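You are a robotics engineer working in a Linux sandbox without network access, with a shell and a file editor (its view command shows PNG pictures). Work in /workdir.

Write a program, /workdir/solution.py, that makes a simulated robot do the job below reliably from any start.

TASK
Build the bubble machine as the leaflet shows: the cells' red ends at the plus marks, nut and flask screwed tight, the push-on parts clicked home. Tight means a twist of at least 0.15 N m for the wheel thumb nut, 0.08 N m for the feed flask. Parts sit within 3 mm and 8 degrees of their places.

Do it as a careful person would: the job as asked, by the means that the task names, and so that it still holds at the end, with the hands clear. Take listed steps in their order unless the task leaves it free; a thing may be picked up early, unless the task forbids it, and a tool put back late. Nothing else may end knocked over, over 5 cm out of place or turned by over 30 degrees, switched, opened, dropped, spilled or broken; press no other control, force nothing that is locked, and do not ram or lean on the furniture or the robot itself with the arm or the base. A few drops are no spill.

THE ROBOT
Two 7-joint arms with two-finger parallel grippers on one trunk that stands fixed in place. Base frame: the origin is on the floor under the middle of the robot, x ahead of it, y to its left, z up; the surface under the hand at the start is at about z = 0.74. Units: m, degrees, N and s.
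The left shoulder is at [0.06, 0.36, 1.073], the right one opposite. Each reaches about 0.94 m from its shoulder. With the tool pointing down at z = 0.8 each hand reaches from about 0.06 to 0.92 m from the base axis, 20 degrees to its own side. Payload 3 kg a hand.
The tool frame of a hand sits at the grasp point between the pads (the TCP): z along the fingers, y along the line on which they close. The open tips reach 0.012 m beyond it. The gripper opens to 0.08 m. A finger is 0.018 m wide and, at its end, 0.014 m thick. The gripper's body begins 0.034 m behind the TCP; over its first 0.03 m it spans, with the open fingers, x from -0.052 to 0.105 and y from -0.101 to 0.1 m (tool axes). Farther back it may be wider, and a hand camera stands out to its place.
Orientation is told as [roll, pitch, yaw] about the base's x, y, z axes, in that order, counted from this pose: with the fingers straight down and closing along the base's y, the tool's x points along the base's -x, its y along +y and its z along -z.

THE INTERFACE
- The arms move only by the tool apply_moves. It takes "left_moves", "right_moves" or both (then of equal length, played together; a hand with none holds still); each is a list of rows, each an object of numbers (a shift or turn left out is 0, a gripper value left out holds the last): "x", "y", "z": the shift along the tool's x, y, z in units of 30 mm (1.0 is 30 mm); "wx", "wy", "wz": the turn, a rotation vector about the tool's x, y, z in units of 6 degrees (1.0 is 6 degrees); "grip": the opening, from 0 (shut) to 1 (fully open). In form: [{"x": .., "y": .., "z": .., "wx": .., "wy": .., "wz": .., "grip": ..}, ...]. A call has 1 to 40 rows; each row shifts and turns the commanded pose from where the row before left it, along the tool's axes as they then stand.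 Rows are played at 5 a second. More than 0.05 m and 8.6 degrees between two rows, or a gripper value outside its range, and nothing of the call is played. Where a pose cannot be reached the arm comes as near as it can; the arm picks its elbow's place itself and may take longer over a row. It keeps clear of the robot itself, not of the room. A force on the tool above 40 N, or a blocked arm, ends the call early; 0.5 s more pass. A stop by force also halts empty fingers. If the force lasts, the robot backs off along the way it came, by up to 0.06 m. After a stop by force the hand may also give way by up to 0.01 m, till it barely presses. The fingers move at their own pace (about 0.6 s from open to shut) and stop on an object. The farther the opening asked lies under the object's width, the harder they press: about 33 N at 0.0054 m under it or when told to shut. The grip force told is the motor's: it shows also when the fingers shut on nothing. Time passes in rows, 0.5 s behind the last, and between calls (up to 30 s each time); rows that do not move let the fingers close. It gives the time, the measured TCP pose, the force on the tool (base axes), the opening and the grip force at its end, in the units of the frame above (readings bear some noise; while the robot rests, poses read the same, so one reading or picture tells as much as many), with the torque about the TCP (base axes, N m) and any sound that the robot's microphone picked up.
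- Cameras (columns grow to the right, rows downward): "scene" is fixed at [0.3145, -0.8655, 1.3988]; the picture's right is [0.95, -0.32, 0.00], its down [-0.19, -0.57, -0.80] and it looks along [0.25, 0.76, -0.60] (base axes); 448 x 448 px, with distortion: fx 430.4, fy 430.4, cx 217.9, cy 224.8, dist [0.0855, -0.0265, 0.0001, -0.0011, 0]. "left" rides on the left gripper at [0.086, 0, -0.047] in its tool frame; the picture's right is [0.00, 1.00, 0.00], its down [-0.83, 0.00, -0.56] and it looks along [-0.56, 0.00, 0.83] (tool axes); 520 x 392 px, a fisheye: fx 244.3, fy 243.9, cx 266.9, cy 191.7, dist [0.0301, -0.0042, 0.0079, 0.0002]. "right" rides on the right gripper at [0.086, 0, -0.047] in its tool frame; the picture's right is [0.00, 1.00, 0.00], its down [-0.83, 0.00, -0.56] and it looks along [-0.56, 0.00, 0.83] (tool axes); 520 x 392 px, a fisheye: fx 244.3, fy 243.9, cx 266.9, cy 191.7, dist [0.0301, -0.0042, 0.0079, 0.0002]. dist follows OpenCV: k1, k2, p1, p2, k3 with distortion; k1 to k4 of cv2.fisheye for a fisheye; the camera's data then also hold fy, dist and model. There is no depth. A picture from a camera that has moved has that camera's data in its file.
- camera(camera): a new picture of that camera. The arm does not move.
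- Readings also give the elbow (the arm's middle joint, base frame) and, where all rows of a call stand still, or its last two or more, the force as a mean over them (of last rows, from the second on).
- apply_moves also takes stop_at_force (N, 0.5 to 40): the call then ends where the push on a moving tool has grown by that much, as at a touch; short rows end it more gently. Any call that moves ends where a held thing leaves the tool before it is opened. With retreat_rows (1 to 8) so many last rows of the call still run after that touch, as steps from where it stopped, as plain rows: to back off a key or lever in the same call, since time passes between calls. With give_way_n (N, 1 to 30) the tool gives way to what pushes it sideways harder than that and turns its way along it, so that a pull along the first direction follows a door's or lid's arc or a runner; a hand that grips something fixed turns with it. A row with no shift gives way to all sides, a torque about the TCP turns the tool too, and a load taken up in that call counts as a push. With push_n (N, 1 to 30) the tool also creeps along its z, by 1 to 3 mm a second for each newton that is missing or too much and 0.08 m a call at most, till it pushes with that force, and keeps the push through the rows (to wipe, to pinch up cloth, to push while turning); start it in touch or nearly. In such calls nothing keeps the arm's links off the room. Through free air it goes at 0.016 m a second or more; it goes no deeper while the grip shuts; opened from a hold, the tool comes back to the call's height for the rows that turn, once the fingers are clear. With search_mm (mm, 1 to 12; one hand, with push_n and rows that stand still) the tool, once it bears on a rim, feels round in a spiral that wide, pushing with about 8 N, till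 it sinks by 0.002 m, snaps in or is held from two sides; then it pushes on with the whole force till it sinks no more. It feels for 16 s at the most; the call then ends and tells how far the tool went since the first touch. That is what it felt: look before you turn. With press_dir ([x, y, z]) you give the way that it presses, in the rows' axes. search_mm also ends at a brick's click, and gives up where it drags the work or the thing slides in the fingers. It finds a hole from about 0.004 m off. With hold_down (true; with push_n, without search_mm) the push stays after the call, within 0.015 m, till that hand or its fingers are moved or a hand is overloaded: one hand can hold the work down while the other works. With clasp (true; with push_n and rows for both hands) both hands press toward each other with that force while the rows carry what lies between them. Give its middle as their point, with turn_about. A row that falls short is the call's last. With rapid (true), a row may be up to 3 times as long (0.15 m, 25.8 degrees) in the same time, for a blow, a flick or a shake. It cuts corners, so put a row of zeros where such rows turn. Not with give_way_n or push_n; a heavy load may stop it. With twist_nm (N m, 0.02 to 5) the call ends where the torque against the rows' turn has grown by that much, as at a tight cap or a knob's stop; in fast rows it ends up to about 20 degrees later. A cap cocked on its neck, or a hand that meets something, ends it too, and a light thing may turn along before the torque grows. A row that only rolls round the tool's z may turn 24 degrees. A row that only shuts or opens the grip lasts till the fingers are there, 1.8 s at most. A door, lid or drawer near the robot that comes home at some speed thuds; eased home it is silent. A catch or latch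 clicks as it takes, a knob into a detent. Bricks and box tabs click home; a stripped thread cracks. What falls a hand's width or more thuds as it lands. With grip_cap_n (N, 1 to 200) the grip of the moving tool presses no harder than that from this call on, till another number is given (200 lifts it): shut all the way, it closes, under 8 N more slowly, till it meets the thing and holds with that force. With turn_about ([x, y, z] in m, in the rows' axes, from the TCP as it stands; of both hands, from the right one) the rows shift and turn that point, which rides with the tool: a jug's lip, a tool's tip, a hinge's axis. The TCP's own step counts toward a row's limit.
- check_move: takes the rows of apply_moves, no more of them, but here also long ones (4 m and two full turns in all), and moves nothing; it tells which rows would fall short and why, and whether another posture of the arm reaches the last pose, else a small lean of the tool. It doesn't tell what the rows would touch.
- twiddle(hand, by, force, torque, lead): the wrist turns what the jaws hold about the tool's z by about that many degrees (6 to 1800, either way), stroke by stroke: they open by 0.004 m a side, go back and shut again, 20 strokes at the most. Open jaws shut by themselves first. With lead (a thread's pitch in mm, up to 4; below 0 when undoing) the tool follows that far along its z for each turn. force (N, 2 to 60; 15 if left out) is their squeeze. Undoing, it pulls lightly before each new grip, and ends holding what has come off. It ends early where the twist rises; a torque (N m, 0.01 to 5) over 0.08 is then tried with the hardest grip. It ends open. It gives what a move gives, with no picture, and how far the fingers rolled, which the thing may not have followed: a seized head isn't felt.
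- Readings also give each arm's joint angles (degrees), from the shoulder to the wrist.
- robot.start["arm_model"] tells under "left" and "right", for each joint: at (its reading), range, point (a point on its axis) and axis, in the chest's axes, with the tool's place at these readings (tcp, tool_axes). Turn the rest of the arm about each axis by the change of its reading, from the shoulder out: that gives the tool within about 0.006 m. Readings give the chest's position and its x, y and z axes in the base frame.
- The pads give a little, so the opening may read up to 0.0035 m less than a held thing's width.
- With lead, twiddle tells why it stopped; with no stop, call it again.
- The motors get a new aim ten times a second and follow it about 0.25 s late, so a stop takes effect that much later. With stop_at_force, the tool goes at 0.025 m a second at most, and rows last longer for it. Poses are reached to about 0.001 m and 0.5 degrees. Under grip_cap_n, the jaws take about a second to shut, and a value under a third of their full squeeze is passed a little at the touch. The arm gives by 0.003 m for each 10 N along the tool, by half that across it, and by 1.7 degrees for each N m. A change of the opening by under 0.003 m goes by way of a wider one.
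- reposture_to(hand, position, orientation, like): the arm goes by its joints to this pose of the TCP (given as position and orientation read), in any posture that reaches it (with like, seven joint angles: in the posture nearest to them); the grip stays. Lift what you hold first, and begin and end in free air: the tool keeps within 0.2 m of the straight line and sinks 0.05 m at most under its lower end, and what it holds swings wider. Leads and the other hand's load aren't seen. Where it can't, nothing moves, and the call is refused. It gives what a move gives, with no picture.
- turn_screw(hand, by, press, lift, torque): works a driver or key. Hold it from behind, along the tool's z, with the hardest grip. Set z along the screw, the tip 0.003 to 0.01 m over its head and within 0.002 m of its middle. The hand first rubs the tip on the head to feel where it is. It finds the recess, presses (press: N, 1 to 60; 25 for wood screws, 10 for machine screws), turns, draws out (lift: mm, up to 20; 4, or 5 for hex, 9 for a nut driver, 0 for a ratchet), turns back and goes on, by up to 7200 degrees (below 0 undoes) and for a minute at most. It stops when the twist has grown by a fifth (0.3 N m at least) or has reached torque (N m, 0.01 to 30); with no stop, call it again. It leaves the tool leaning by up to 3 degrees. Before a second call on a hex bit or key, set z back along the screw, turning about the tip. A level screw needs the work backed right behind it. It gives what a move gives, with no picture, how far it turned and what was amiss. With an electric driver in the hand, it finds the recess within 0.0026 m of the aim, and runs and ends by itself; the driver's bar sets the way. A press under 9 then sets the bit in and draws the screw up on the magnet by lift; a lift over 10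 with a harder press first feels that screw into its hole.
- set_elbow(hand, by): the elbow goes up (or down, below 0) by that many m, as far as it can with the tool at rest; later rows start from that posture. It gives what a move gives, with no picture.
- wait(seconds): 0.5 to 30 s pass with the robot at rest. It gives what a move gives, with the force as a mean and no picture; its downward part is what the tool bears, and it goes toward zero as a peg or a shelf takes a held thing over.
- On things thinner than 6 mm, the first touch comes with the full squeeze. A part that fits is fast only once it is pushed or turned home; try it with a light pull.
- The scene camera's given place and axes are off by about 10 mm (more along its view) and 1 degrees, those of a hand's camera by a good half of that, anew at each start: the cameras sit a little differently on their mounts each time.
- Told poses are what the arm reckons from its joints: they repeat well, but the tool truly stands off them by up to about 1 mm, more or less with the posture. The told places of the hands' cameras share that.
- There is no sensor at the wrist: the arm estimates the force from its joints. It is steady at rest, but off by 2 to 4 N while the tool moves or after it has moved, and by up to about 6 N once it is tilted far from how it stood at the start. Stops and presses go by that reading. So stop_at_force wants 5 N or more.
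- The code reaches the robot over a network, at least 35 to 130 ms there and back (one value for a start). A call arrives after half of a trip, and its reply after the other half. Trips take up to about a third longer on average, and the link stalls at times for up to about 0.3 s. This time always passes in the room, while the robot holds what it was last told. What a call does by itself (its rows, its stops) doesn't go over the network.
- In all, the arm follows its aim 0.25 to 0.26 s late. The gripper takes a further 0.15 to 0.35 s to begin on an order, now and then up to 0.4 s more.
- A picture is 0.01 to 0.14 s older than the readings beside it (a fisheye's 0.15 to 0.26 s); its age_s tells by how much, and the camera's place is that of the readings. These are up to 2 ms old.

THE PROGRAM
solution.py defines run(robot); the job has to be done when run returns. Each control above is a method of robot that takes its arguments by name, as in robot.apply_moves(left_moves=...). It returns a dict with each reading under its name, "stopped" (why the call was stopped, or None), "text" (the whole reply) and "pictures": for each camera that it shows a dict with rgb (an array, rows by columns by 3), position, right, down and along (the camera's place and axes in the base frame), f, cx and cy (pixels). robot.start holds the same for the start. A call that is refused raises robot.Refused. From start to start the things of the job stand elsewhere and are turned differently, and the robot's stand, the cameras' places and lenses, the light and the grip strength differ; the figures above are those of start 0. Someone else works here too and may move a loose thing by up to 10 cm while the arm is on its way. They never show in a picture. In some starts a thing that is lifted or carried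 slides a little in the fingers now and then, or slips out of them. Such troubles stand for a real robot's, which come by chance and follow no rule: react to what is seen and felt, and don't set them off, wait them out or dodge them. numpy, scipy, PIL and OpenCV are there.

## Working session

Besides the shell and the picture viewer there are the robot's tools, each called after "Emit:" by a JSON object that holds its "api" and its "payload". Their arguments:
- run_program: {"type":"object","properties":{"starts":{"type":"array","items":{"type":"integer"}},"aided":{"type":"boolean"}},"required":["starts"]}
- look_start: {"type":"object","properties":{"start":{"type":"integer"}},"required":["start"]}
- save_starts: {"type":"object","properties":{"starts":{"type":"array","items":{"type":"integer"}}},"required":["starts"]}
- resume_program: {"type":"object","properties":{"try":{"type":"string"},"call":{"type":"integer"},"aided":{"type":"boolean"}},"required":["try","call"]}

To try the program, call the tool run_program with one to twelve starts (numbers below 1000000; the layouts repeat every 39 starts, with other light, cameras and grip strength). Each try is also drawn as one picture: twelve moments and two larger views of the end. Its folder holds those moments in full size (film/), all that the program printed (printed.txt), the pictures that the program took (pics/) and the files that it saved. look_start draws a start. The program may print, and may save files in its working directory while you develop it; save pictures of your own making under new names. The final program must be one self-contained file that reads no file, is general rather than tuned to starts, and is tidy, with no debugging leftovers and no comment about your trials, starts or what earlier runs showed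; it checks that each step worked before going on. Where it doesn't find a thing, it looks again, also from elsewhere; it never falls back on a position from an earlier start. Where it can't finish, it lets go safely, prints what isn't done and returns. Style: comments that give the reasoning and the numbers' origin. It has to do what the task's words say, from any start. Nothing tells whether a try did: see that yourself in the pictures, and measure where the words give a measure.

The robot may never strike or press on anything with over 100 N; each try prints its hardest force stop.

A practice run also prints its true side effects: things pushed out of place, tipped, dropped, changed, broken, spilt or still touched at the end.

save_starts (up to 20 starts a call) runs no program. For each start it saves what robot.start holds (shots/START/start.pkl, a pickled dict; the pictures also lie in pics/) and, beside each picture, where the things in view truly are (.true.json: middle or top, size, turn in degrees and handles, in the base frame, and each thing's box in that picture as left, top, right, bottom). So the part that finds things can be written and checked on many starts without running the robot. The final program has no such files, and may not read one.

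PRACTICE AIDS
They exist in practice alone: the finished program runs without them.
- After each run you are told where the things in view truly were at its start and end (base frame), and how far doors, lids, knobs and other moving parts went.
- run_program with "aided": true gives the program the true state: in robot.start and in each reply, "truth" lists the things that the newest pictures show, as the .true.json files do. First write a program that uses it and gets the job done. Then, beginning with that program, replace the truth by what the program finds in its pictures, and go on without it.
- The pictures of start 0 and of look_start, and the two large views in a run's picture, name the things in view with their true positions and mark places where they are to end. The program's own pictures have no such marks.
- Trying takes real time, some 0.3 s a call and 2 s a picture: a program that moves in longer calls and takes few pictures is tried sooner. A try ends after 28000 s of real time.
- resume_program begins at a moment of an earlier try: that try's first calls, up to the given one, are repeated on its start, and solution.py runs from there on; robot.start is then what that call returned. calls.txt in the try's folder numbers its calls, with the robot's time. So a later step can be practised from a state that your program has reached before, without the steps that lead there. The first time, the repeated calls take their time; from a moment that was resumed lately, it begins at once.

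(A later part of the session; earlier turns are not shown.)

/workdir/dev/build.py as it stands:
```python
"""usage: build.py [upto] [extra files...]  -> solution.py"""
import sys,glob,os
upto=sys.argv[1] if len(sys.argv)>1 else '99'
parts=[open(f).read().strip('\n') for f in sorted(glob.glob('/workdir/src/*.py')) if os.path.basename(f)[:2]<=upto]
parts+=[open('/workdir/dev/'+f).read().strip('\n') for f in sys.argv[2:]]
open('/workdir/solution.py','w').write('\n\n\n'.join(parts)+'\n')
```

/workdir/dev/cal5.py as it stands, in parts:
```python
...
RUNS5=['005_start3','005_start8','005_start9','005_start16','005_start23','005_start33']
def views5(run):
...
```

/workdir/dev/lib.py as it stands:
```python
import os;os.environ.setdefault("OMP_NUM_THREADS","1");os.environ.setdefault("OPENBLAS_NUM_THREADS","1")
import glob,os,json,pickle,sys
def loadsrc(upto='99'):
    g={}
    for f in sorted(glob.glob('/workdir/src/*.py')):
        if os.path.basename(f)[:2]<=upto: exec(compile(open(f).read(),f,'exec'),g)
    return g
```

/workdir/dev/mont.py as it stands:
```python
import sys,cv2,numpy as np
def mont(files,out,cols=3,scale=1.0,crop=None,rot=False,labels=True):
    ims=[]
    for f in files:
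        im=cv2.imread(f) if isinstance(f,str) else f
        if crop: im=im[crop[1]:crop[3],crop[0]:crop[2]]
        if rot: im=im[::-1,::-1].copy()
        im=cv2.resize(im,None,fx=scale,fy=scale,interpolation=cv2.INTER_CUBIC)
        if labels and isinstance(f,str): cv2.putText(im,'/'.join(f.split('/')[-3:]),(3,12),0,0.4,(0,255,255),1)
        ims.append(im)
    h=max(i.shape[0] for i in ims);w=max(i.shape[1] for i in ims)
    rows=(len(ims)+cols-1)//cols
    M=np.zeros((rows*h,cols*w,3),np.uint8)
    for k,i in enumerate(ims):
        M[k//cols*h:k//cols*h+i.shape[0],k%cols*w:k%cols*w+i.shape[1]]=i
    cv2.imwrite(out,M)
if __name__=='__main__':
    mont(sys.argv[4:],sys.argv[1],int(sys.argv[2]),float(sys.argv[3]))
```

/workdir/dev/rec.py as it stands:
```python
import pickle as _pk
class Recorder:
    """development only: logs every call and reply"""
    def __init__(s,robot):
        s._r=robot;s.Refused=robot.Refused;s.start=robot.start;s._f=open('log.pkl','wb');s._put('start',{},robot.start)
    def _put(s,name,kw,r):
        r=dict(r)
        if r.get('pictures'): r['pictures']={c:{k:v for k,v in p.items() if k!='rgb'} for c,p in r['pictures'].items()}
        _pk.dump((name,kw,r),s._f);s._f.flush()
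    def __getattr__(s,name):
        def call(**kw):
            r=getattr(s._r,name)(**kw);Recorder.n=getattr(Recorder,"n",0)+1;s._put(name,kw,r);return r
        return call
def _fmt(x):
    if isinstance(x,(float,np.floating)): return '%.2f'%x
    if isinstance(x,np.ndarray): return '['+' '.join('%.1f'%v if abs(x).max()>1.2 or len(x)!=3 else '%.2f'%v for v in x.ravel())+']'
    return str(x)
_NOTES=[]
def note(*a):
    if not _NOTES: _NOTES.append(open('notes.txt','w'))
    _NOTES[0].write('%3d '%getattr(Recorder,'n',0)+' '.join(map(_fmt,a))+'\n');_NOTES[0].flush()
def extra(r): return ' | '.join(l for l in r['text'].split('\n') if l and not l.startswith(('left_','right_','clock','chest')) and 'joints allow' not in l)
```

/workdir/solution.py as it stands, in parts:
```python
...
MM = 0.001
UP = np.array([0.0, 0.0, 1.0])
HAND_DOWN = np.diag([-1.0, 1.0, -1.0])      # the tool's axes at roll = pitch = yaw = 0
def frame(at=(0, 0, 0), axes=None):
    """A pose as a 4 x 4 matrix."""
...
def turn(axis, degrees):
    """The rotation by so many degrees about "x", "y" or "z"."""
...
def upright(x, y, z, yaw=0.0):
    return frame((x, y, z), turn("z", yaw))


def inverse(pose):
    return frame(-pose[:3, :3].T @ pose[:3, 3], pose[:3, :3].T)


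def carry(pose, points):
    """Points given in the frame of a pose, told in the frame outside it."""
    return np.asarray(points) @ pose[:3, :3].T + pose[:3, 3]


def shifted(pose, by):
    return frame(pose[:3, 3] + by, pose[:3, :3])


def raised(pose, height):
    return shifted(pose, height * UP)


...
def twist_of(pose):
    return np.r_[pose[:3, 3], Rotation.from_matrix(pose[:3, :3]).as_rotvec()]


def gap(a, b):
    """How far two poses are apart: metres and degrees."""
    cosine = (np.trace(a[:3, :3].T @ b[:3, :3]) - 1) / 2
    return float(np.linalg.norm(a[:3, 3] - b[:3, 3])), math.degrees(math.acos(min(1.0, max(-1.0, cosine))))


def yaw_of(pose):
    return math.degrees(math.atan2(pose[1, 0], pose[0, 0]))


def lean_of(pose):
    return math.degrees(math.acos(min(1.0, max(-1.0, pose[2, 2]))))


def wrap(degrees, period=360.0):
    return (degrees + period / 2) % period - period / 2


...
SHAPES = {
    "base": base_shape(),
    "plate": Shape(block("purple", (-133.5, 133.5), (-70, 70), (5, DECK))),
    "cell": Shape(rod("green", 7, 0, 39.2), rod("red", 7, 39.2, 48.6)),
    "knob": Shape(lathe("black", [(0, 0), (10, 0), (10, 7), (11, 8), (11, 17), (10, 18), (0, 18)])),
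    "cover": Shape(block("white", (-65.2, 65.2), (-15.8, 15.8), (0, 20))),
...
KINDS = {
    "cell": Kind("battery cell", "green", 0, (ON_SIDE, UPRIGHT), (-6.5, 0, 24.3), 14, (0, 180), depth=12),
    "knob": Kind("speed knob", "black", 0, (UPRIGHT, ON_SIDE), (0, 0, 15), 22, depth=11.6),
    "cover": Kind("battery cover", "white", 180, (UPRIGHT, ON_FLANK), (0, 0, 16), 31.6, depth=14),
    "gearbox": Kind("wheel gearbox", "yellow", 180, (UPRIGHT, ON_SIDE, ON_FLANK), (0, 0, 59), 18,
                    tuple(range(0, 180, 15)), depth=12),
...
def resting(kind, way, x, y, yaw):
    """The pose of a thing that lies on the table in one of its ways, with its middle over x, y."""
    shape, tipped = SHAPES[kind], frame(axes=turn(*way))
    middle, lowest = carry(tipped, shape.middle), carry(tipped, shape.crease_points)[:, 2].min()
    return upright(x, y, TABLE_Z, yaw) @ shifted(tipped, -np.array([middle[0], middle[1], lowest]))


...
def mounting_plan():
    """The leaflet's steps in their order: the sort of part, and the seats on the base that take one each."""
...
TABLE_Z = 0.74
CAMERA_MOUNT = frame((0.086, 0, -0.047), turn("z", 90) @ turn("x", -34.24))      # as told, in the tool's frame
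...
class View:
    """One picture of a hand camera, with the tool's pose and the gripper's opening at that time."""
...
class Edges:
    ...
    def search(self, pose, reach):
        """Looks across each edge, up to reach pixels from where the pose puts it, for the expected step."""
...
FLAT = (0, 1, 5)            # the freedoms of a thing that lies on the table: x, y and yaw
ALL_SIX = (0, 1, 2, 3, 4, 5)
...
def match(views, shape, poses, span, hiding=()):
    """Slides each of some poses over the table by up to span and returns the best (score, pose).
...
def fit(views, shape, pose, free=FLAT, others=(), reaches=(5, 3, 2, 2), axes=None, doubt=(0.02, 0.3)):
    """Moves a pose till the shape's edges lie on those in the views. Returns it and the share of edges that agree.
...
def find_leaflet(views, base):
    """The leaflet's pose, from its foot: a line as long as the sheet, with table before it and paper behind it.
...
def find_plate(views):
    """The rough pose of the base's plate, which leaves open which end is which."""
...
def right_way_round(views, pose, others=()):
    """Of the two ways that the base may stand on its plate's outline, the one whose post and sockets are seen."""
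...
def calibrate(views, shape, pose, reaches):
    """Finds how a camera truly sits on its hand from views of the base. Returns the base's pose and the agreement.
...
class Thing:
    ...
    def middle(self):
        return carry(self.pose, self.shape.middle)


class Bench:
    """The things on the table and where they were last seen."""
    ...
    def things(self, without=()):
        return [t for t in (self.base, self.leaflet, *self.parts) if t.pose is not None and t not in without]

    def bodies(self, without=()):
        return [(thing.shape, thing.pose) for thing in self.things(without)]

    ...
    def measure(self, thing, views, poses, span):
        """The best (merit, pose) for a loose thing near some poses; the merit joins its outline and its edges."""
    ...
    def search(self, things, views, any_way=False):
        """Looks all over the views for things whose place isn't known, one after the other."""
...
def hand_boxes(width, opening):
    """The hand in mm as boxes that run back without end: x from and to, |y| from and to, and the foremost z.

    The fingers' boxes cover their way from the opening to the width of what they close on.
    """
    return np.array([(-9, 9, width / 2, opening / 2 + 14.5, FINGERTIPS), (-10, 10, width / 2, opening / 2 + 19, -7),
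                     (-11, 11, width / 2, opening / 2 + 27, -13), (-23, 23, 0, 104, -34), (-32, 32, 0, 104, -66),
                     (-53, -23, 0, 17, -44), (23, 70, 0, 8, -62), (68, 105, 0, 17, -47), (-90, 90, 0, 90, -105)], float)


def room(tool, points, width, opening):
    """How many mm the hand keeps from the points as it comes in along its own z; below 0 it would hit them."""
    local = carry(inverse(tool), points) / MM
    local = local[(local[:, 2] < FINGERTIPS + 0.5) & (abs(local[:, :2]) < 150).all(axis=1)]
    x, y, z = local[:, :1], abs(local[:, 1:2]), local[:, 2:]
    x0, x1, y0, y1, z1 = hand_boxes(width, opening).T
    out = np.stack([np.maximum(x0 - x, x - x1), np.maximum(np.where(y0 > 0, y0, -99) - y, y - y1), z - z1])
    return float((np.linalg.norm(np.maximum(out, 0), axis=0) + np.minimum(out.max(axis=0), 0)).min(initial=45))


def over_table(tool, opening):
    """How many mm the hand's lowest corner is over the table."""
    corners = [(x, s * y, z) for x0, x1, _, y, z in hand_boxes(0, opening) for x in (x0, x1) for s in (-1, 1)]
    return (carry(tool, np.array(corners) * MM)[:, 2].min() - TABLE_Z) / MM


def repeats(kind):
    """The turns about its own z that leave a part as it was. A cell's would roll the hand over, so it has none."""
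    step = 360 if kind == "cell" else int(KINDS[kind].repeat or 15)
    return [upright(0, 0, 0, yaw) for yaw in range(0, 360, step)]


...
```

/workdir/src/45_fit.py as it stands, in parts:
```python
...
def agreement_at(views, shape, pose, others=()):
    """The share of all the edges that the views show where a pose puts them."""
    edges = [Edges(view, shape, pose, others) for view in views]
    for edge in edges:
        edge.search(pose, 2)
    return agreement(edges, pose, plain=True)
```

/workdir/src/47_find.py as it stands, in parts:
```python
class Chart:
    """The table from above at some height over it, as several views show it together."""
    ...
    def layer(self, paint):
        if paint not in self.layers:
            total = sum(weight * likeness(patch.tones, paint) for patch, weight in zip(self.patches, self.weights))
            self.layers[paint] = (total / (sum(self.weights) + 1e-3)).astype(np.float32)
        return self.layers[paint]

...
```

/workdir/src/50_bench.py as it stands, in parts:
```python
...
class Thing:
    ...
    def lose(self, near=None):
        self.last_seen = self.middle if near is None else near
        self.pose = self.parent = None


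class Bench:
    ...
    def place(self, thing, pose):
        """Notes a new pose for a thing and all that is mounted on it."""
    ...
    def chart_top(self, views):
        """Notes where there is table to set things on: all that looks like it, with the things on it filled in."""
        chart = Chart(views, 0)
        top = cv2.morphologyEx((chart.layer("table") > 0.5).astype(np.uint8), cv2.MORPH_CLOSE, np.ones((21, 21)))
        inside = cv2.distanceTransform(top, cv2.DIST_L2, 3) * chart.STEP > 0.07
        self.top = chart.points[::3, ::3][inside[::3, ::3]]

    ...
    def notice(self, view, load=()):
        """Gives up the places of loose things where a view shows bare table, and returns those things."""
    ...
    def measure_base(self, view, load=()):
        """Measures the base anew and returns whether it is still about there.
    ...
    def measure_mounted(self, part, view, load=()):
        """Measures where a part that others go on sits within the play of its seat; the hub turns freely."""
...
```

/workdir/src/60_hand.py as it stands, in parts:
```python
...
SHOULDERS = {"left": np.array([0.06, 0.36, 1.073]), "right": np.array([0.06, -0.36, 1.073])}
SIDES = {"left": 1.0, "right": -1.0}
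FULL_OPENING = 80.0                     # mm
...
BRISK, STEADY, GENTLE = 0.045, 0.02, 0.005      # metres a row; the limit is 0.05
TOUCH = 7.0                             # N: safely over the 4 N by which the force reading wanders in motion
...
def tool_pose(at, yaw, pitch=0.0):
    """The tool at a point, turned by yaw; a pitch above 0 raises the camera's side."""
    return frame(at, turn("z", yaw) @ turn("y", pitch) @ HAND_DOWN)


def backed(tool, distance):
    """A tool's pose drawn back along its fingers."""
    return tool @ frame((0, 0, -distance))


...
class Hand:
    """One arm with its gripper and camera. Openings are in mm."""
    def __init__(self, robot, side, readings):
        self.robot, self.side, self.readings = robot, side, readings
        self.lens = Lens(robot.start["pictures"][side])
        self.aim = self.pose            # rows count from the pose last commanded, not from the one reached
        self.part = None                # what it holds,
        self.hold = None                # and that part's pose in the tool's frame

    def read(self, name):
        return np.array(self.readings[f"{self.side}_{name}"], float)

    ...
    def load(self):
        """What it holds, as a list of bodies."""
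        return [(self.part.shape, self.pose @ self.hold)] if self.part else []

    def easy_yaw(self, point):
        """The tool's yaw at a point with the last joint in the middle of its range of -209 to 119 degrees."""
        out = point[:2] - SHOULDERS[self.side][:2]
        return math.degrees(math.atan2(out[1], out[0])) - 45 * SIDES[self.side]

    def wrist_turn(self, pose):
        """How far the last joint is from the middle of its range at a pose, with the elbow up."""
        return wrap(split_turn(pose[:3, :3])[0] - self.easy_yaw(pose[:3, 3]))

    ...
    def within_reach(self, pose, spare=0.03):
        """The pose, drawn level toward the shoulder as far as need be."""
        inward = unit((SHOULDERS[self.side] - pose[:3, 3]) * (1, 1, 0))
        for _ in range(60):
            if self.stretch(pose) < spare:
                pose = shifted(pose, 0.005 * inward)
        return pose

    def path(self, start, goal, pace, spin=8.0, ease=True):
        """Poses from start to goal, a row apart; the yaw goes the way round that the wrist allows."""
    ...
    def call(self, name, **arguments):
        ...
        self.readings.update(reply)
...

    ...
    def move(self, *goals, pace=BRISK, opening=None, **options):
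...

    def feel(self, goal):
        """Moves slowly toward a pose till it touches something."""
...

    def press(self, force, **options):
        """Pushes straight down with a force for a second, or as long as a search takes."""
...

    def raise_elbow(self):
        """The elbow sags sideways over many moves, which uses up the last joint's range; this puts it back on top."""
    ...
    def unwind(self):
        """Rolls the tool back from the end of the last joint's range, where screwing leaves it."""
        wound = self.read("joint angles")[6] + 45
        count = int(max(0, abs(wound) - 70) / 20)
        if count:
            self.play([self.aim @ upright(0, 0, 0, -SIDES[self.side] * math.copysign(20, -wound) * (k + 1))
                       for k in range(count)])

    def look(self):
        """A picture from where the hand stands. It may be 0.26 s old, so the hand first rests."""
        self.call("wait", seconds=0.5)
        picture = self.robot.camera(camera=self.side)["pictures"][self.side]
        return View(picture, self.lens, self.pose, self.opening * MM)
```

```bash
cd /workdir && python - <<'E'
p='/workdir/src/60_hand.py';s=open(p).read()
a=s.index('        wound = self.read("joint angles")');b=s.index('    def look(self)')
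s=s[:a]+'''        wound = SIDES[self.side] * (self.read("joint angles")[6] + 45)
        rolls = np.arange(8, abs(wound) - 70, 8)
        if len(rolls):
            self.play([self.aim @ upright(0, 0, 0, math.copysign(roll, wound)) for roll in rolls])

'''+s[b:]
open(p,'w').write(s)
E
cat > src/65_plan.py <<'E'
# ---------------------------------------------------------------- planning

FINGERTIPS = 12.0           # mm beyond the TCP
# The plays, in mm, by which the fingers open wider than a part, best first: to take a part its place is known to a mm
# or two, to leave it exactly.
TAKING, LEAVING = (22, 14, 8), (14, 9, 5)
DETOUR = 10.0               # the cost of setting a part down on the way; the same as that of only 1.2 mm of room


def hand_boxes(width, opening):
    """The hand in mm as boxes that run back without end: x from and to, |y| from and to, and the foremost z.

    The fingers' boxes cover their way from the opening to the width of what they close on.
    """
    return np.array([(-9, 9, width / 2, opening / 2 + 14.5, FINGERTIPS), (-10, 10, width / 2, opening / 2 + 19, -7),
                     (-11, 11, width / 2, opening / 2 + 27, -13), (-23, 23, 0, 104, -34), (-32, 32, 0, 104, -66),
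                     (-53, -23, 0, 17, -44), (23, 70, 0, 8, -62), (68, 105, 0, 17, -47), (-90, 90, 0, 90, -105)], float)


def room(tool, points, width=0.0, opening=FULL_OPENING):
    """How many mm the hand keeps from the points as it comes in along its own z; below 0 it would hit them."""
    local = carry(inverse(tool), points) / MM
    local = local[(local[:, 2] < FINGERTIPS + 0.5) & (abs(local[:, :2]) < 150).all(axis=1)]
    x, y, z = local[:, :1], abs(local[:, 1:2]), local[:, 2:]
    x0, x1, y0, y1, z1 = hand_boxes(width, opening).T
    out = np.stack([np.maximum(x0 - x, x - x1), np.maximum(np.where(y0 > 0, y0, -99) - y, y - y1), z - z1])
    return float((np.linalg.norm(np.maximum(out, 0), axis=0) + np.minimum(out.max(axis=0), 0)).min(initial=45))


def over_table(tool, opening):
    """How many mm the hand's lowest corner is over the table."""
    corners = [(x, s * y, z) for x0, x1, _, y, z in hand_boxes(0, opening) for x in (x0, x1) for s in (-1, 1)]
    return (carry(tool, np.array(corners) * MM)[:, 2].min() - TABLE_Z) / MM


@dataclasses.dataclass
class Stop:
    """A pose of the tool where it takes or leaves a part, with the opening there and the loose parts in the way."""

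    cost: float
    tool: np.ndarray
    opening: float = 0.0
    blockers: tuple = ()


@dataclasses.dataclass
class Errand:
    """A way to carry a part: by which hand, how it is held, from where, and to which seat or place on the table."""

    hand: Hand
    part: Thing
    hold: np.ndarray            # the part's pose in the tool's frame
    width: float
    take: Stop
    leave: Stop
    parent: Thing = None
    seat: int = None            # the seat's number in its step

    @property
    def cost(self):
        return self.take.cost + self.leave.cost + (0 if self.parent else DETOUR)

    @property
    def blockers(self):
        return self.take.blockers + self.leave.blockers


def by_cost(options):
    """The options that will do, cheapest first."""
    return sorted((option for option in options if option.cost < math.inf), key=lambda option: option.cost)


def repeats(kind):
    """The turns about its own z that leave a part as it was. A cell's would roll the hand over, so it has none."""
    return [upright(0, 0, 0, yaw) for yaw in range(0, 360, 360 if kind == "cell" else KINDS[kind].repeat or 15)]


class Planner:
    """Finds the ways to carry one part among the other things."""

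    def __init__(self, hands, bench, part):
        self.hands, self.bench, self.part, self.kind = hands, bench, part, KINDS[part.kind]
        self.others = [(thing, thing.middle, carry(thing.pose, thing.shape.skin)) for thing in bench.things([part])]

    def rate(self, hand, tool, width, plays):
        """A pose as a Stop with the best of the plays; its cost is endless if it won't do.

        The cost grows as the room shrinks to the mm that things are known to, and toward the limits of arm and wrist.
        """
        stretch, wrist = min(hand.stretch(tool), hand.stretch(backed(tool, 0.05))), abs(hand.wrist_turn(tool))
        best = Stop(math.inf, tool)
        if stretch < 8 * MM or wrist > 140:
            return best
        strain = (0.02 / stretch) ** 2 + (wrist / 110) ** 4 + 2 * max(0, -SIDES[hand.side] * tool[1, 3]) ** 2
        near = [(thing, points) for thing, middle, points in self.others
                if np.linalg.norm(middle - tool[:3, 3]) < 0.2 + thing.shape.radius]
        for rank, play in enumerate(plays):
            opening = min(width + play, FULL_OPENING)
            if strain + rank < best.cost and over_table(tool, opening) > 1:
                rooms = {thing: room(tool, points, width, opening) for thing, points in near}
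                blockers = tuple(thing for thing in rooms if thing.loose and rooms[thing] < 2)
                free = min((rooms[thing] for thing in rooms if thing not in blockers), default=45)
                cost = strain + rank + 12 / free + DETOUR * len(blockers) if free > 0.8 else math.inf
                if cost < best.cost:
                    best = Stop(cost, tool, opening, blockers)
        return best

    def best_stop(self, hand, poses, hold, width, plays):
        """The cheapest Stop with the part in one of some poses, turned in any way that leaves it the same."""
        tools = [pose @ again @ inverse(hold) for pose in poses for again in repeats(self.part.kind)]
        # The fingers have to close nearly level, and the hand's body meets the table at a pitch of 55 degrees.
        stops = [self.rate(hand, tool, width, plays) for tool in tools if abs(tool[2, 1]) < 0.2 and tool[2, 2] < -0.6]
        return min(stops, key=lambda stop: stop.cost, default=Stop(math.inf, tools[0]))

    def mountings(self, parent, seats):
        """The errands that take the part straight to one of the seats, given by their numbers, with the hand upright."""
        kind, lying = self.kind, turn(*self.kind.rests[0])
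        for hand, yaw in itertools.product(self.hands, kind.across):
            hold = inverse(frame(np.array(kind.grip) * MM, lying.T @ turn("z", yaw) @ HAND_DOWN))
            take = self.best_stop(hand, [self.part.pose], hold, kind.width, TAKING)
            if take.cost < math.inf and take.tool[2, 2] < -0.95:
                for number, seat in seats.items():
                    leave = self.best_stop(hand, [parent.pose @ seat], hold, kind.width, LEAVING)
                    yield Errand(hand, self.part, hold, kind.width, take, leave, parent, number)

    def relay_holds(self):
        """All the (hold, width) that the fingers have room for on the part itself, at any pitch."""
        kind, skin = self.kind, self.part.shape.skin
        grips = [(turn("z", yaw), kind.width) for yaw in kind.across]
        if self.part.kind in ("wand", "arm"):           # their square sockets can be taken lengthwise too
            grips += [(turn("z", yaw + 90), kind.width) for yaw in kind.across]
        for (axes, width), pitch in itertools.product(grips, range(-140, 141, 10)):
            # Across a part that lies on its side, the pads' middle has to be on it rather than at its end.
            point = np.array([0, 0, kind.grip[2] - (8 * (abs(pitch) > 50) if self.part.kind != "cell" else 0)]) * MM
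            for back in (0, 2, 4, 6.5):
                tool = backed(frame(point, axes @ turn("y", pitch) @ HAND_DOWN), back * MM)
                if room(tool, skin, width + 4, width + TAKING[0]) > 0.5:
                    yield inverse(tool), width, 0.3 * back

    def spots(self, count=8):
        """The best (cost, point) to set the part down: with room for the hand there, and in reach of both hands.

        The hand's body passes over what is lower than 44 mm, and needs 115 mm beside what is taller.
        """
        top, radius = self.bench.top, self.part.shape.radius
        cloud = np.concatenate([points for _, _, points in self.others])
        tall = cloud[(cloud[:, 2] > TABLE_Z + 0.044) | (self.part.shape.high[2] > 0.051)]
        near, near_tall = (KDTree(points[:, :2]).query(top[:, :2])[0] for points in (cloud, tall))
        far = np.max([np.linalg.norm((top - shoulder)[:, :2], axis=1) for shoulder in SHOULDERS.values()], axis=0)
        costs = (100 * np.maximum(0, radius + 0.045 - near) + 60 * np.maximum(0, 0.115 - near_tall)
                 + 40 * np.maximum(0, far - 0.76) + 40 * np.maximum(0, 0.3 - top[:, 0])
                 + 2 * np.linalg.norm(top - self.part.middle, axis=1))
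        costs[(near < radius + 0.012) | (np.linalg.norm(top - self.part.middle, axis=1) < 0.05)] = math.inf
        while count and costs.min() < math.inf:
            point, count = top[costs.argmin()], count - 1
            yield costs.min(), point
            costs[np.linalg.norm(top - point, axis=1) < 0.05] = math.inf

    def relays(self):
        """The errands that set the part down at a free spot, the way up that it is mounted."""
        shape, spots = self.part.shape, list(self.spots())
        foot = np.linalg.norm(shape.skin[shape.skin[:, 2] < 2 * MM, :2], axis=1).max()
        # A squat round part rights itself from half the lean at which it would topple.
        leans = [0] if self.kind.repeat or foot < 0.6 * shape.middle[2] else [0, -15, 15]
        for hand in self.hands:
            takes = []
            for hold, width, penalty in self.relay_holds():
                take = self.best_stop(hand, [self.part.pose], hold, width, TAKING)
                take.cost += penalty + 4 * (1 + take.tool[2, 2])
                for lean in leans if take.cost < math.inf else ():
                    pose = resting(self.part.kind, ("y", self.kind.rests[0][1] + lean), 0, 0, 0)
                    tool = pose @ inverse(hold)
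                    if abs(tool[2, 1]) < 0.1 and tool[2, 2] < -0.6 and over_table(tool, width) > 1:
                        takes.append((take, hold, width, pose))
                        break
            for take, hold, width, pose in sorted(takes, key=lambda entry: entry[0].cost)[:3]:
                for cost, point in spots:
                    leave = min((self.rate(hand, upright(*point[:2], 0, yaw) @ pose @ inverse(hold), width, LEAVING)
                                 for yaw in range(0, 360, 20)), key=lambda stop: stop.cost)
                    leave.cost += cost
                    yield Errand(hand, self.part, hold, width, take, leave)


def next_errand(hands, bench, parts, parent, seats):
    """What to do next to get one of some like parts onto one of some seats, or None.

    A part that lies too far out or on its side is first set down elsewhere, and so is one that stands in the way.
    """
    planners = [Planner(hands, bench, part) for part in parts]
    errands = by_cost(errand for planner in planners for errand in planner.mountings(parent, seats))
    if not errands or errands[0].blockers:
        errands = by_cost([*errands, *(errand for planner in planners for errand in planner.relays())])
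    clearings = {}
    for errand in errands:
        if not errand.blockers:
            return errand
        for blocker in errand.blockers:
            if blocker not in clearings:
                clearings[blocker] = by_cost(e for e in Planner(hands, bench, blocker).relays() if not e.blockers)
            if clearings[blocker]:
                return clearings[blocker][0]
    return None
E
cat > src/70_fitter.py <<'E'
# ---------------------------------------------------------------- getting about and looking

class Trouble(Exception):
    """A step that didn't work."""


class Scout:
    """The robot at its bench, as far as it travels and looks for things."""

    def __init__(self, robot):
        readings = dict(robot.start)
        self.robot, self.bench = robot, Bench()
        self.hands = [Hand(robot, side, readings) for side in ("right", "left")]

    def route(self, hand, goal):
        """The two corners of a way to a goal: straight up, across at the least height that clears all, straight down."""
        start, points = hand.aim, self.bench.cloud()
        tree = KDTree(np.vstack([points, [9, 9, 9]]))

        def least_room(poses):
            # room() looks no farther than the fingertips, so it is asked 25 mm lower as well.
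            rooms = [min(room(pose, points), room(raised(pose, -25 * MM), points) + 15) for pose in poses]
            if hand.part:
                rooms += [tree.query(carry(pose @ hand.hold, hand.part.shape.skin[::5]))[0].min() / MM for pose in poses]
            return min(rooms)

        # An empty hand stays over the tallest loose part, wherever that may have been put.
        lowest, found = max(start[2, 3], goal[2, 3], 0 if hand.part else TABLE_Z + 0.12), []
        for height in np.arange(lowest, max(lowest, 1.1) + MM, 0.015):
            corners = [hand.within_reach(raised(pose, height - pose[2, 3]), 5 * MM) for pose in (start, goal)]
            found.append((least_room(hand.path(*corners, 0.015, 6, ease=False)), corners))
            if found[-1][0] > 20:
                break
        return max(found, key=lambda entry: entry[0])[1]

    def rest(self, hand):
        """Takes a hand high up to its own side, where it is out of the other's way."""
        pose = tool_pose((0.36, 0.56 * SIDES[hand.side], 1.06), 0)
        if gap(hand.aim, pose)[0] > 0.02:
            hand.move(*self.route(hand, pose), pose)

    def go(self, hand, goal, opening=None):
        """Travels to a pose. Among the things it comes down slowly, feeling for one that has been put in its way."""
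        for other in self.hands:
            if other is not hand:
                self.rest(other)
        for _ in range(2):
            corners = self.route(hand, goal)
            low = goal[2, 3] < min(TABLE_Z + 0.17, corners[1][2, 3] - 5 * MM)
            reply = hand.move(*corners, *([] if low else [goal]), opening=opening)
            if not reply["stopped"]:
                hand.raise_elbow()
                if low and gap(hand.pose, corners[1])[0] < 4 * MM:
                    reply = hand.move(goal, pace=STEADY, stop_at_force=1.5 * TOUCH)
            if reply["stopped"]:
                raise Trouble(f"the {hand.side} hand was {reply['stopped']}")
            if gap(hand.pose, goal)[0] < 4 * MM:
                return
            note("  short", gap(hand.pose, goal)[0] / MM, extra(reply), hand.read("joint angles"))  # dev
        raise Trouble(f"the {hand.side} hand couldn't reach its goal")

    def look_at(self, point, height=0.25, wrist=0.0, pitch=0.0, hand=None):
        """A view of a point of the table from a camera about so high over it, or from as near as the hand may go."""
        hand = hand or self.hands[int(point[1] > 0)]
        axes = tool_pose((0, 0, 0), hand.easy_yaw(np.array(point)) + SIDES[hand.side] * wrist, pitch)
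        # The clear part of the picture has its middle 25 degrees from the tool's z.
        sight = axes[:3, :3] @ turn("y", -25) @ UP
        eye = np.array([*point[:2], TABLE_Z]) + sight * height / sight[2]
        pose = shifted(axes, eye - carry(axes, CAMERA_MOUNT[:3, 3]))
        pose[0, 3] = max(pose[0, 3], 0.3)           # clear of the robot's trunk
        points = self.bench.cloud()
        while room(raised(hand.within_reach(pose), -30 * MM), points) < 30:
            pose = raised(pose, 0.02)
        self.go(hand, hand.within_reach(pose), FULL_OPENING)
        return hand.look()

    def survey(self):
        """Finds the base, calibrates both cameras on it, and finds the leaflet and the parts."""
        bench = self.bench
        views = [View(self.robot.start["pictures"][hand.side], hand.lens, hand.pose, hand.opening * MM)
                 for hand in self.hands]
        for point in ((0.62, -0.05), (0.5, -0.25), (0.5, 0.15), (0.8, -0.1)):
            views.append(self.look_at(point, 0.4, 0, hand=self.hands[0]))
            bench.base.pose = find_plate(views)
            if bench.base.pose is not None:
                break
        else:
            raise Trouble("the base wasn't found")
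        bench.leaflet.pose = find_leaflet(views, bench.base.pose)
        for hand in self.hands:
            views += self.calibrate_camera(hand)
            for x, y in ((0.15, 0.2), (0.15, 0.42), (-0.1, 0.42), (-0.1, 0.2)):
                views.append(self.look_at(bench.base.pose[:2, 3] + (x, SIDES[hand.side] * y), 0.27, 45, hand=hand))
        bench.leaflet.pose = find_leaflet(views, bench.base.pose)
        bench.chart_top(views)
        bench.search(bench.parts, views)
        bench.search([part for part in bench.parts if part.pose is None], views, any_way=True)

    def calibrate_camera(self, hand):
        """Looks at the base from four sides to find how the camera sits on the hand, and returns the views."""
        base = self.bench.base
        for _ in range(3):
            views = [self.look_at(base.pose[:2, 3], height, wrist, pitch, hand)
                     for height, wrist, pitch in ((0.22, -65, 0), (0.2, 0, 15), (0.26, 45, -15), (0.22, 95, 0))]
            pose = find_plate(views[1:2])
            pose, _ = calibrate(views, SHAPES["plate"], base.pose if pose is None else pose, (16, 12, 8, 5, 3, 2))
            pose, agreed = calibrate(views, base.shape, right_way_round(views, pose), (4, 3, 2, 2, 2))
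            note("calibrated", hand.side, agreed, pose[:3, 3] / MM, yaw_of(pose), twist_of(hand.lens.error) / MM)  # dev
            if agreed > 0.6:
                base.pose = pose
                return views
            hand.lens.error = np.eye(4)
            pose = find_plate(views[-1:])
            base.pose = base.pose if pose is None else pose
        raise Trouble(f"the {hand.side} camera couldn't be calibrated")

    def find_base(self):
        """Finds the base again after it has been moved, with all that is mounted on it."""
        bench, base = self.bench, self.bench.base
        for wrist in (0, 80, -60):
            views = [self.look_at(base.middle, 0.33, wrist + more) for more in (0, 40)]
            flat = upright(*base.pose[:2, 3], TABLE_Z, yaw_of(base.pose))
            pose = match(views, SHAPES["plate"], [flat @ upright(0, 0, 0, yaw) for yaw in range(-45, 46, 3)], 0.12)[1]
            before = base.pose
            bench.place(base, fit(views, SHAPES["plate"], pose, FLAT, reaches=(8, 5, 3, 2))[0])
            if bench.measure_base(views[-1]):
                return
            bench.place(base, before)
        raise Trouble("the base wasn't found again")

    def find_lost(self, needed):
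        """Looks for lost parts round where they were last seen, and all over the table if one of them is needed now."""
        bench = self.bench
        for part in bench.parts:
            if part.pose is not None or (part.last_seen is None and part not in needed):
                continue
            lookouts = []
            if part.last_seen is not None:
                lookouts += [[(part.last_seen, wrist) for wrist in pair] for pair in ((-50, 70), (10, -110, 120))]
            if part in needed:
                lookouts += [[((x, side * y), wrist) for x, y, wrist in ((0.35, 0.15, 100), (0.35, 0.5, -30),
                                                                         (0.6, 0.58, 100), (0.85, 0.4, -30),
                                                                         (0.85, 0.1, 100), (0.6, 0.3, -30))]
                             for side in (-1, 1)]
            views, part.last_seen = [], None
            for group in lookouts:
                for point, wrist in group:
                    views.append(self.look_at(point, 0.25, wrist))
                    bench.notice(views[-1])
                bench.search([part], views, any_way=True)
                if part.pose is not None:
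                    break


# ---------------------------------------------------------------- the work

class Fitter(Scout):
    """The robot at its bench, as it takes parts and mounts them."""

    def __init__(self, robot):
        super().__init__(robot)
        self.steps_left = mounting_plan()

    def check_hold(self, hand, view):
        """Measures how the held part lies in the fingers."""
        part = hand.part
        pose, agreed = fit([view], part.shape, view.tool @ hand.hold, ALL_SIX, self.bench.bodies(), (5, 3, 2, 2),
                           view.tool[:3, :3], ((2 * MM, 0.3 * MM, 0.4 * MM), (0.005, 0.01, 0.05)))
        note("  hold", agreed, twist_of(inverse(view.tool) @ pose @ inverse(hand.hold)) / MM, hand.opening)  # dev
        hand.hold = inverse(view.tool) @ pose

    def take(self, errand):
        """Looks at a part from close by, grips it and lifts it."""
        hand, part, bench = errand.hand, errand.part, self.bench
        behind = max(0.045, 0.03 - carry(errand.hold, part.shape.crease_points)[:, 2].min())
        self.go(hand, backed(errand.take.tool, behind), errand.take.opening)
        view = hand.look()
        merit, pose = bench.measure(part, [view], [errand.take.tool @ errand.hold], 0.012)
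        note("  hover", merit, (pose - errand.take.tool @ errand.hold)[:3, 3] / MM, gap(pose, errand.take.tool @ errand.hold)[1])  # dev
        if merit < 0.45:
            part.lose()
            raise Trouble(f"{part} isn't where it was")
        moved = np.linalg.norm(carry(pose, part.shape.middle) - part.middle)
        part.pose = pose
        if bench.notice(view) or moved > 5 * MM:
            raise Trouble(f"things have been moved round {part}")
        tool = pose @ inverse(errand.hold)
        hand.move(backed(tool, behind - 0.01), pace=GENTLE)
        if hand.feel(tool)["stopped"] and gap(hand.pose, tool)[0] > 2.5 * MM:
            part.lose()
            raise Trouble(f"the fingers met something on their way down to {part}")
        hand.play([hand.aim], 0.0, grip_cap_n=KINDS[part.kind].squeeze)
        note("  grip", hand.opening, hand.read("grasp_force"), twist_of(inverse(tool) @ hand.pose) / MM)  # dev
        part.lose()
        # The pads give by up to 3.5 mm, and foam by some more.
        if not -5 < hand.opening - errand.width < 1.5:
            raise Trouble(f"the fingers closed to {hand.opening:.0f} mm on {part}")
        # Closing fingers bring the part to their middle and square to their pads.
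        hand.part = part
        hand.hold = shifted(errand.hold, (inverse(hand.pose) @ tool)[:3, 3] * (1, 0, 1))
        reply = hand.move(raised(hand.aim, 0.025), pace=GENTLE * 2)
        if reply["stopped"]:
            raise Trouble(f"the {hand.side} hand was {reply['stopped']}")

    def let_go(self, hand, opening):
        """Opens the fingers and draws them back."""
        hand.play([hand.aim], opening)
        hand.part = None
        hand.move(backed(hand.aim, 0.045), pace=STEADY)

    def set_down(self, hand, pose, opening):
        """Sets the held part down at a pose on the table."""
        part = hand.part
        self.go(hand, raised(pose @ inverse(hand.hold), 0.025))
        view = hand.look()
        self.bench.notice(view, hand.load)
        self.check_hold(hand, view)
        hand.feel(raised(pose @ inverse(hand.hold), -3 * MM))
        note("  set down", (hand.pose @ hand.hold - pose)[:3, 3] / MM)  # dev
        part.pose = resting(part.kind, KINDS[part.kind].rests[0], *carry(pose, part.shape.middle)[:2],
                            yaw_of(pose @ frame(axes=turn(*KINDS[part.kind].rests[0]).T)))
        self.let_go(hand, opening)

    def line_up(self, hand, parent, seat):
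        """Brings the held part over its seat, measures both there, and returns the tool's pose with the part home."""
        bench, over = self.bench, (KINDS[hand.part.kind].depth + 14) * MM
        self.go(hand, raised(parent.pose @ seat @ inverse(hand.hold), over))
        view = hand.look()
        self.check_hold(hand, view)
        if not bench.measure_base(view, hand.load):
            bench.base.last_seen = bench.base.middle
            raise Trouble("the base isn't where it was")
        if parent is not bench.base:
            bench.measure_mounted(parent, view, hand.load)
        return parent.pose @ seat @ inverse(hand.hold)

    def slide_home(self, hand, goal):
        """Lowers the held part into its seat and returns whether it went home; a screwed one only meets its thread."""
        kind = KINDS[hand.part.kind]

        def home():
            return (hand.pose - goal)[2, 3] / MM < (kind.depth - 3 if kind.torque else 2.5)

        def clicked(reply):
            note("   ", (hand.pose - goal)[:3, 3] / MM, hand.read("force"), extra(reply)[:170])  # dev
            return "snap" in reply["text"] or "click" in reply["text"]

        hand.move(raised(goal, (kind.depth + 8) * MM), raised(goal, (kind.depth + 4) * MM), pace=GENTLE)
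        done = clicked(hand.feel(raised(goal, -3 * MM)))
        if kind.snaps and not done:
            done = clicked(hand.press(14))
        if not done and not home():
            done = clicked(hand.press(14 if kind.snaps else 8, search_mm=3))
        if kind.snaps and not done:
            clicked(hand.press(25))
        return home()

    def screw_tight(self, hand, kind):
        """Turns the held nut or flask down its thread, whose pitch is 1 mm, till it is tight."""
        for _ in range(4):
            reply = hand.call("twiddle", hand=hand.side, by=1800, lead=1, torque=kind.torque)
            hand.aim = hand.pose
            note("  twiddle", hand.pose[:3, 3] / MM, hand.read("force"), hand.read("ft_torque"), hand.opening, extra(reply))  # dev
            if "stopped" in reply["text"]:
                break

    def mount(self, errand):
        """Puts the held part on its seat, lets go and checks by a picture that it sits there."""
        hand, part, parent, bench = errand.hand, errand.part, errand.parent, self.bench
        kind, seat = KINDS[part.kind], inverse(parent.pose) @ errand.leave.tool @ errand.hold
        for _ in range(3):
            goal = self.line_up(hand, parent, seat)
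            if self.slide_home(hand, goal):
                break
            hand.move(raised(goal, (kind.depth + 14) * MM), pace=GENTLE)
        else:
            raise Trouble(f"{part} wouldn't go home")
        if part.kind == "wand":
            # The hub turns freely, so the wand is used to put it back as the leaflet shows it.
            turned = wrap(yaw_of(inverse(bench.base.pose) @ parent.pose), 60)
            if abs(turned) > 1.5:
                back = parent.pose @ upright(0, 0, 0, -turned)
                hand.move(back @ inverse(parent.pose) @ hand.aim, pace=MM)
                bench.place(parent, back)
        if kind.torque:
            self.screw_tight(hand, kind)
        self.let_go(hand, errand.leave.opening)
        part.parent = parent
        bench.place(part, parent.pose @ seat)
        hand.unwind()
        view = hand.look()
        bench.measure_base(view)
        if parent is not bench.base:
            bench.measure_mounted(parent, view)
        pose, agreed = fit([view], part.shape, part.pose, ALL_SIX, bench.bodies([part]), (8, 5, 3, 2, 2),
                           doubt=((MM, MM, 5 * MM), (0.02, 0.02, 0.1)))
        note("  seated", agreed, agreement_at([view], part.shape, part.pose, bench.bodies([part])), twist_of(inverse(part.pose) @ pose) / MM)  # dev

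    def recover(self, errand):
        """After trouble: puts back a part that is still held, and lifts the hand clear."""
        hand = errand.hand
        hand.call("wait", seconds=1.0)
        hand.aim = hand.pose
        if hand.part and hand.opening < errand.width - 5:
            hand.part.lose(hand.pose[:3, 3])
            hand.part = None
        if hand.part:
            hand.move(raised(hand.aim, 0.03), pace=STEADY)
            self.set_down(hand, errand.take.tool @ errand.hold, errand.take.opening)
            errand.part.lose()
        else:
            self.let_go(hand, max(hand.opening, errand.take.opening))

    def build(self):
        """Works through the leaflet's steps. Each gets a few tries to spare for detours and mishaps."""
        bench = self.bench
        while self.steps_left:
            kind, on, seats = self.steps_left[0]
            parent = next(thing for thing in bench.things() if thing.kind == on)
            seats, spare = dict(enumerate(seats)), 8 + len(seats)
            while seats:
                if bench.base.last_seen is not None:
                    self.find_base()
                    bench.base.last_seen = None
                parts = [part for part in bench.parts if part.kind == kind and part.loose]
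                self.find_lost(parts if all(part.pose is None for part in parts) else [])
                errand = next_errand(self.hands, bench, [p for p in parts if p.pose is not None], parent, seats)
                if errand is None or not spare:
                    note(kind, "NO ERRAND", spare)  # dev
                    break  # dev
                    raise Trouble(f"no way was found to mount {parts[0]}")
                note(errand.part.kind, "mount" if errand.parent else "RELAY", errand.hand.side, errand.take.cost, errand.leave.cost, errand.take.opening, errand.leave.opening, errand.take.tool[:3, 3] / MM, errand.leave.tool[:3, 3] / MM, 180 - lean_of(errand.take.tool), 180 - lean_of(errand.leave.tool))  # dev
                try:
                    self.take(errand)
                    if errand.parent:
                        self.mount(errand)
                        del seats[errand.seat]
                        continue
                    self.set_down(errand.hand, errand.leave.tool @ errand.hold, errand.leave.opening)
                except Trouble as trouble:
                    print(f"{trouble}; trying again")
                    note("TROUBLE", trouble)  # dev
                    self.recover(errand)
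                spare -= 1
            self.steps_left.pop(0)


def run(robot):
    robot = Recorder(robot)  # dev
    fitter = Fitter(robot)
    fitter.survey()
    fitter.build()
    for hand in fitter.hands:
        fitter.rest(hand)
E
python dev/build.py 99 rec.py && python -m pyflakes solution.py 2>&1 | head
```

```text
python3.13: No module named pyflakes
```

```bash
cd /workdir/dev && cat logs.py | head -20 && cat > p1.py <<'E'
from cal5 import *
import time,lib
g=globals();g['note']=lambda *a:None
G=sys.modules['logs'].__dict__
def layout(run):
    f=f'lay_{run}.pkl'
    if not os.path.exists(f):
        V,B=views5(run);W=Bench();W.base.pose=B;W.leaflet.pose=find_leaflet(V,B);W.chart_top(V)
        W.search(W.parts,V);W.search([p for p in W.parts if p.pose is None],V,True)
        pickle.dump((W.base.pose,W.leaflet.pose,W.top,[p.pose for p in W.parts]),open(f,'wb'))
    W=Bench();W.base.pose,W.leaflet.pose,W.top,P=pickle.load(open(f,'rb'))
    for p,q in zip(W.parts,P): p.pose=q
    return W
def hands():
    H=[Hand.__new__(Hand) for _ in 'rl'];H[0].side,H[1].side='right','left';return H
def simulate(W):
    H=hands();out=[];t0=time.time()
    for kind,on,seats in mounting_plan():
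        parent=next((t for t in W.things() if t.kind==on),None);seats=dict(enumerate(seats));n=0
        while seats and parent:
            parts=[p for p in W.parts if p.kind==kind and p.loose and p.pose is not None]
            e=next_errand(H,W,parts,parent,seats);n+=1
            if e is None or n>10: out.append(kind.upper()+'!NONE');break
            if e.parent:
                e.part.parent=parent;W.place(e.part,e.leave.tool@e.hold);del seats[e.seat]
                out.append(f'{kind}:{e.hand.side[0]}{e.take.cost:.0f}+{e.leave.cost:.0f}')
            else:
                pose=e.leave.tool@e.hold;m=carry(pose,e.part.shape.middle)
                out.append(f'[{e.part.kind} {e.hand.side[0]}{e.take.cost:.0f}+{e.leave.cost:.0f} {e.part.middle[:2].round(2)}>{m[:2].round(2)} {180-lean_of(e.take.tool):.0f}>{180-lean_of(e.leave.tool):.0f}]')
                e.part.pose=resting(e.part.kind,KINDS[e.part.kind].rests[0],*m[:2],yaw_of(pose@frame(axes=turn(*KINDS[e.part.kind].rests[0]).T)))
    print('%.0fs'%(time.time()-t0),*out)
if __name__=='__main__':
    for run in RUNS5:
        W=layout(run);print(run,len(W.top),W.top.min(0)[:2].round(2),W.top.max(0)[:2].round(2),[p.kind for p in W.parts if p.pose is None]);simulate(W)
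E
sed -i 's/^    g={}$/    g={"note":lambda *a:None}/' lib.py; grep -n "loadsrc" *.py | head
```

```text
from meas import *
np.set_printoptions(suppress=True,linewidth=200)
def readlog(run):
    out=[];f=open(f'/workdir/runs/{run}/log.pkl','rb')
    while True:
        try: out.append(pickle.load(f))
        except EOFError: break
    return out
def toolpose(r,h):
    return frame(r[h+'_position'],Rotation.from_euler('xyz',r[h+'_orientation'],degrees=True).as_matrix()@HAND_DOWN)
def pictures(run,h):
    lg=readlog(run);fs=sorted(glob.glob(f'/workdir/runs/{run}/pics/*_{h}.png'));rs=[]
    for n,k,r in lg:
        if h+'_position' in r: last=r
        if r.get('pictures') and h in r['pictures']: rs.append(last)
    assert len(fs)==len(rs),(len(fs),len(rs))
    return [(pic(f),r) for f,r in zip(fs,rs)]
e1.py:2:g=loadsrc('60');globals().update(g)
lib.py:3:def loadsrc(upto='99'):
meas.py:2:globals().update(loadsrc('99'))
```

```bash
cd /workdir/dev && time python p1.py
```

```text
005_start3 2048 [ 0.39 -0.75] [0.96 0.48] []
9s cell:r6+2 CELL!NONE knob:r0+1 cover:r1+4 gearbox:l0+0 motor:r1+1 fan:r0+0 dish:r0+1 duct:l0+1 wick:r1+1 hub:r0+2 wand:r0+3 wand:r1+3 wand:r0+6 wand:r0+6 wand:r1+6 [wand r4+1 [ 0.66 -0.19]>[0.6 0.1] 10>10] wand:l1+7 nut:r0+1 [arm l0+0 [0.68 0.03]>[0.66 0.08] 0>0] [arm l0+0 [0.66 0.08]>[0.62 0.1 ] 0>0] [arm l0+0 [0.62 0.1 ]>[0.58 0.15] 0>0] [arm l0+0 [0.58 0.15]>[0.54 0.18] 0>0] [arm l0+0 [0.54 0.18]>[0.51 0.23] 0>0] [arm l0+0 [0.51 0.23]>[0.48 0.27] 0>0] [arm l0+0 [0.48 0.27]>[0.43 0.3 ] 0>0] [arm l0+0 [0.43 0.3 ]>[0.4  0.26] 0>0] [arm l0+0 [0.4  0.26]>[0.43 0.3 ] 0>0] [arm l0+0 [0.43 0.3 ]>[0.4  0.26] 0>0] ARM!NONE flask:r1+0
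005_start8 2262 [ 0.4  -0.57] [0.96 0.75] []
5s CELL!NONE knob:r0+2 cover:l5+4 gearbox:l0+0 motor:l1+1 fan:l1+0 dish:l0+5 duct:l0+1 wick:r0+1 hub:r1+2 wand:r0+3 wand:r0+3 wand:r0+6 wand:r0+6 wand:r1+6 wand:r1+6 nut:r0+1 ARM!NONE flask:l0+1
005_start9 2185 [ 0.39 -0.75] [0.96 0.54] ['motor']
11s cell:r2+2 [wick l0+1 [0.58 0.1 ]>[ 0.69 -0.04] 10>10] [cell l3+1 [0.53 0.13]>[0.49 0.2 ] 0>0] [cell l2+0 [0.49 0.2 ]>[0.45 0.22] 0>0] [cell l2+1 [0.45 0.22]>[0.4  0.26] 0>0] [cell l2+0 [0.4  0.26]>[0.45 0.22] 0>0] [cell l2+1 [0.45 0.22]>[0.4  0.26] 0>0] [cell l2+0 [0.4  0.26]>[0.45 0.22] 0>0] [cell l2+1 [0.45 0.22]>[0.4  0.26] 0>0] [cell l2+0 [0.4  0.26]>[0.45 0.22] 0>0] CELL!NONE knob:r1+1 cover:r2+4 gearbox:l0+0 MOTOR!NONE fan:l0+0 dish:r1+1 duct:l0+1 wick:r0+1 hub:r1+2 wand:r0+3 wand:r0+3 wand:r0+6 wand:r1+6 wand:r1+6 wand:r0+7 nut:r0+1 arm:r1+2 flask:l0+0
005_start16 2274 [ 0.5  -0.57] [1.06 0.75] []
10s cell:l2+2 CELL!NONE knob:l0+2 cover:l1+4 gearbox:l0+0 motor:l0+1 fan:l1+0 dish:l0+4 [duct l1+6 [0.86 0.39]>[0.66 0.3 ] 20>20] duct:l0+1 wick:l0+1 hub:r1+2 wand:r0+3 wand:r0+3 wand:l0+6 wand:r0+6 wand:r1+6 wand:l1+6 nut:r0+1 arm:r1+2 [flask l2+1 [0.81 0.06]>[ 0.5 -0.2] 10>10] flask:r0+0
005_start23 2296 [ 0.39 -0.75] [0.98 0.58] []
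25s CELL!NONE knob:l1+1 cover:r1+4 gearbox:l0+0 motor:l0+1 fan:l0+0 dish:r1+1 duct:l0+1 wick:r0+1 hub:r0+2 wand:r0+3 wand:r0+3 wand:r1+6 wand:r1+6 [wand r1+0 [ 0.39 -0.17]>[ 0.4  -0.26] 0>0] wand:r1+6 [wand r2+0 [ 0.55 -0.24]>[ 0.48 -0.27] 20>20] wand:r1+7 nut:r0+1 [arm r1+1 [ 0.7  -0.12]>[ 0.48 -0.27] 10>10] [arm r0+0 [ 0.48 -0.27]>[ 0.43 -0.3 ] 10>10] [arm r0+0 [ 0.43 -0.3 ]>[ 0.4  -0.26] 0>0] [arm r0+0 [ 0.4  -0.26]>[ 0.43 -0.3 ] 0>0] [arm r0+0 [ 0.43 -0.3 ]>[ 0.4  -0.26] 0>0] [arm r0+0 [ 0.4  -0.26]>[ 0.43 -0.3 ] 0>0] [arm r0+0 [ 0.43 -0.3 ]>[ 0.4  -0.26] 0>0] [arm r0+0 [ 0.4  -0.26]>[ 0.43 -0.3 ] 0>0] [arm r0+0 [ 0.43 -0.3 ]>[ 0.4  -0.26] 0>0] [arm r0+0 [ 0.4  -0.26]>[ 0.43 -0.3 ] 0>0] ARM!NONE FLASK!NONE
005_start33 2173 [ 0.39 -0.75] [0.96 0.52] []
6s cell:l1+2 [cell l2+0 [0.51 0.16]>[0.55 0.2 ] 0>0] cell:r3+2 knob:r0+1 cover:r1+4 gearbox:r0+0 motor:l0+1 fan:l0+0 dish:r1+1 duct:l0+1 wick:r0+1 hub:r0+2 wand:r0+3 wand:r0+3 wand:r0+6 wand:r0+6 wand:l1+6 [wand r2+0 [ 0.52 -0.28]>[ 0.43 -0.3 ] 20>20] wand:r0+6 nut:r0+1 [arm r6+1 [ 0.7  -0.11]>[ 0.42 -0.3 ] 20>20] arm:r0+2 flask:l0+0
real	3m30.766s
user	3m28.799s
sys	0m1.585s
```

```bash
cd /workdir/dev && cat > p2.py <<'E'
from p1 import *
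H=hands()
for run in RUNS5:
    W=layout(run)
    for p in W.parts:
        if p.kind=='cell':
            P=Planner(H,W,p);print(run,(p.middle/MM).round(1),round(lean_of(p.pose),1),end=' ')
            hold=inverse(frame(np.array(P.kind.grip)*MM,turn(*P.kind.rests[0]).T@HAND_DOWN));tool=p.pose@inverse(hold)
            print('table',round(over_table(tool,30),1),{t.kind:round(room(tool,q,13.6,22),1) for t,m,q in P.others if room(tool,q,13.6,22)<5})
ims=[]
for run in ('005_start9','005_start16'):
    V,B=views5(run);ch=Chart(V,0);im=(ch.layer('table')*255).astype(np.uint8);im=np.dstack([im]*3);W=layout(run)
    for i,j in np.round((W.top-ch.points[0,0])[:,:2]/ch.STEP).astype(int): im[i,j]=(0,0,255)
    ims.append(cv2.resize(im[::-1,::-1],None,fx=2,fy=2,interpolation=0))
cv2.imwrite('../v/a.png',np.hstack(ims))
V,B=views5('005_start9');W=layout('005_start9');m=W.parts[-1];import meas;Bench.search.__globals__['note']=print;Bench.search.__globals__['SURE']=.2;W.search([m],V)
E
python p2.py
```

```text
005_start3 [349.1  34.4 746.7] 90.0 table 1.2 {'cover': 3.1}
005_start3 [529.5   3.9 753.7] 89.6 table 8.1 {'stand': -7.1}
005_start8 [475.8 359.4 748.7] 91.5 table 3.0 {'cell': -0.2}
005_start8 [498.3 387.9 748.9] 91.4 table 3.2 {'cell': -4.3}
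005_start9 [359.   87.1 752.8] 83.9 table 6.3 {}
005_start9 [526.7 134.8 748. ] 90.5 table 2.4 {'wick': -3.0}
005_start16 [449.  359.4 746. ] 91.4 table 0.3 {}
005_start16 [594.9 304.  748. ] 90.4 table 2.4 {}
005_start23 [373.2 167.1 746.1] 90.7 table 0.5 {}
005_start23 [526.8 170.6 748.6] 89.4 table 3.0 {'rack': 0.4, 'stand': 4.2}
005_start33 [561.  105.9 747.4] 91.2 table 1.8 {}
005_start33 [508.8 157.1 747.8] 89.9 table 2.2 {}
  search motor 0.5244476835343589 [386.47126324 230.84217092 759.5       ] 0.0
```

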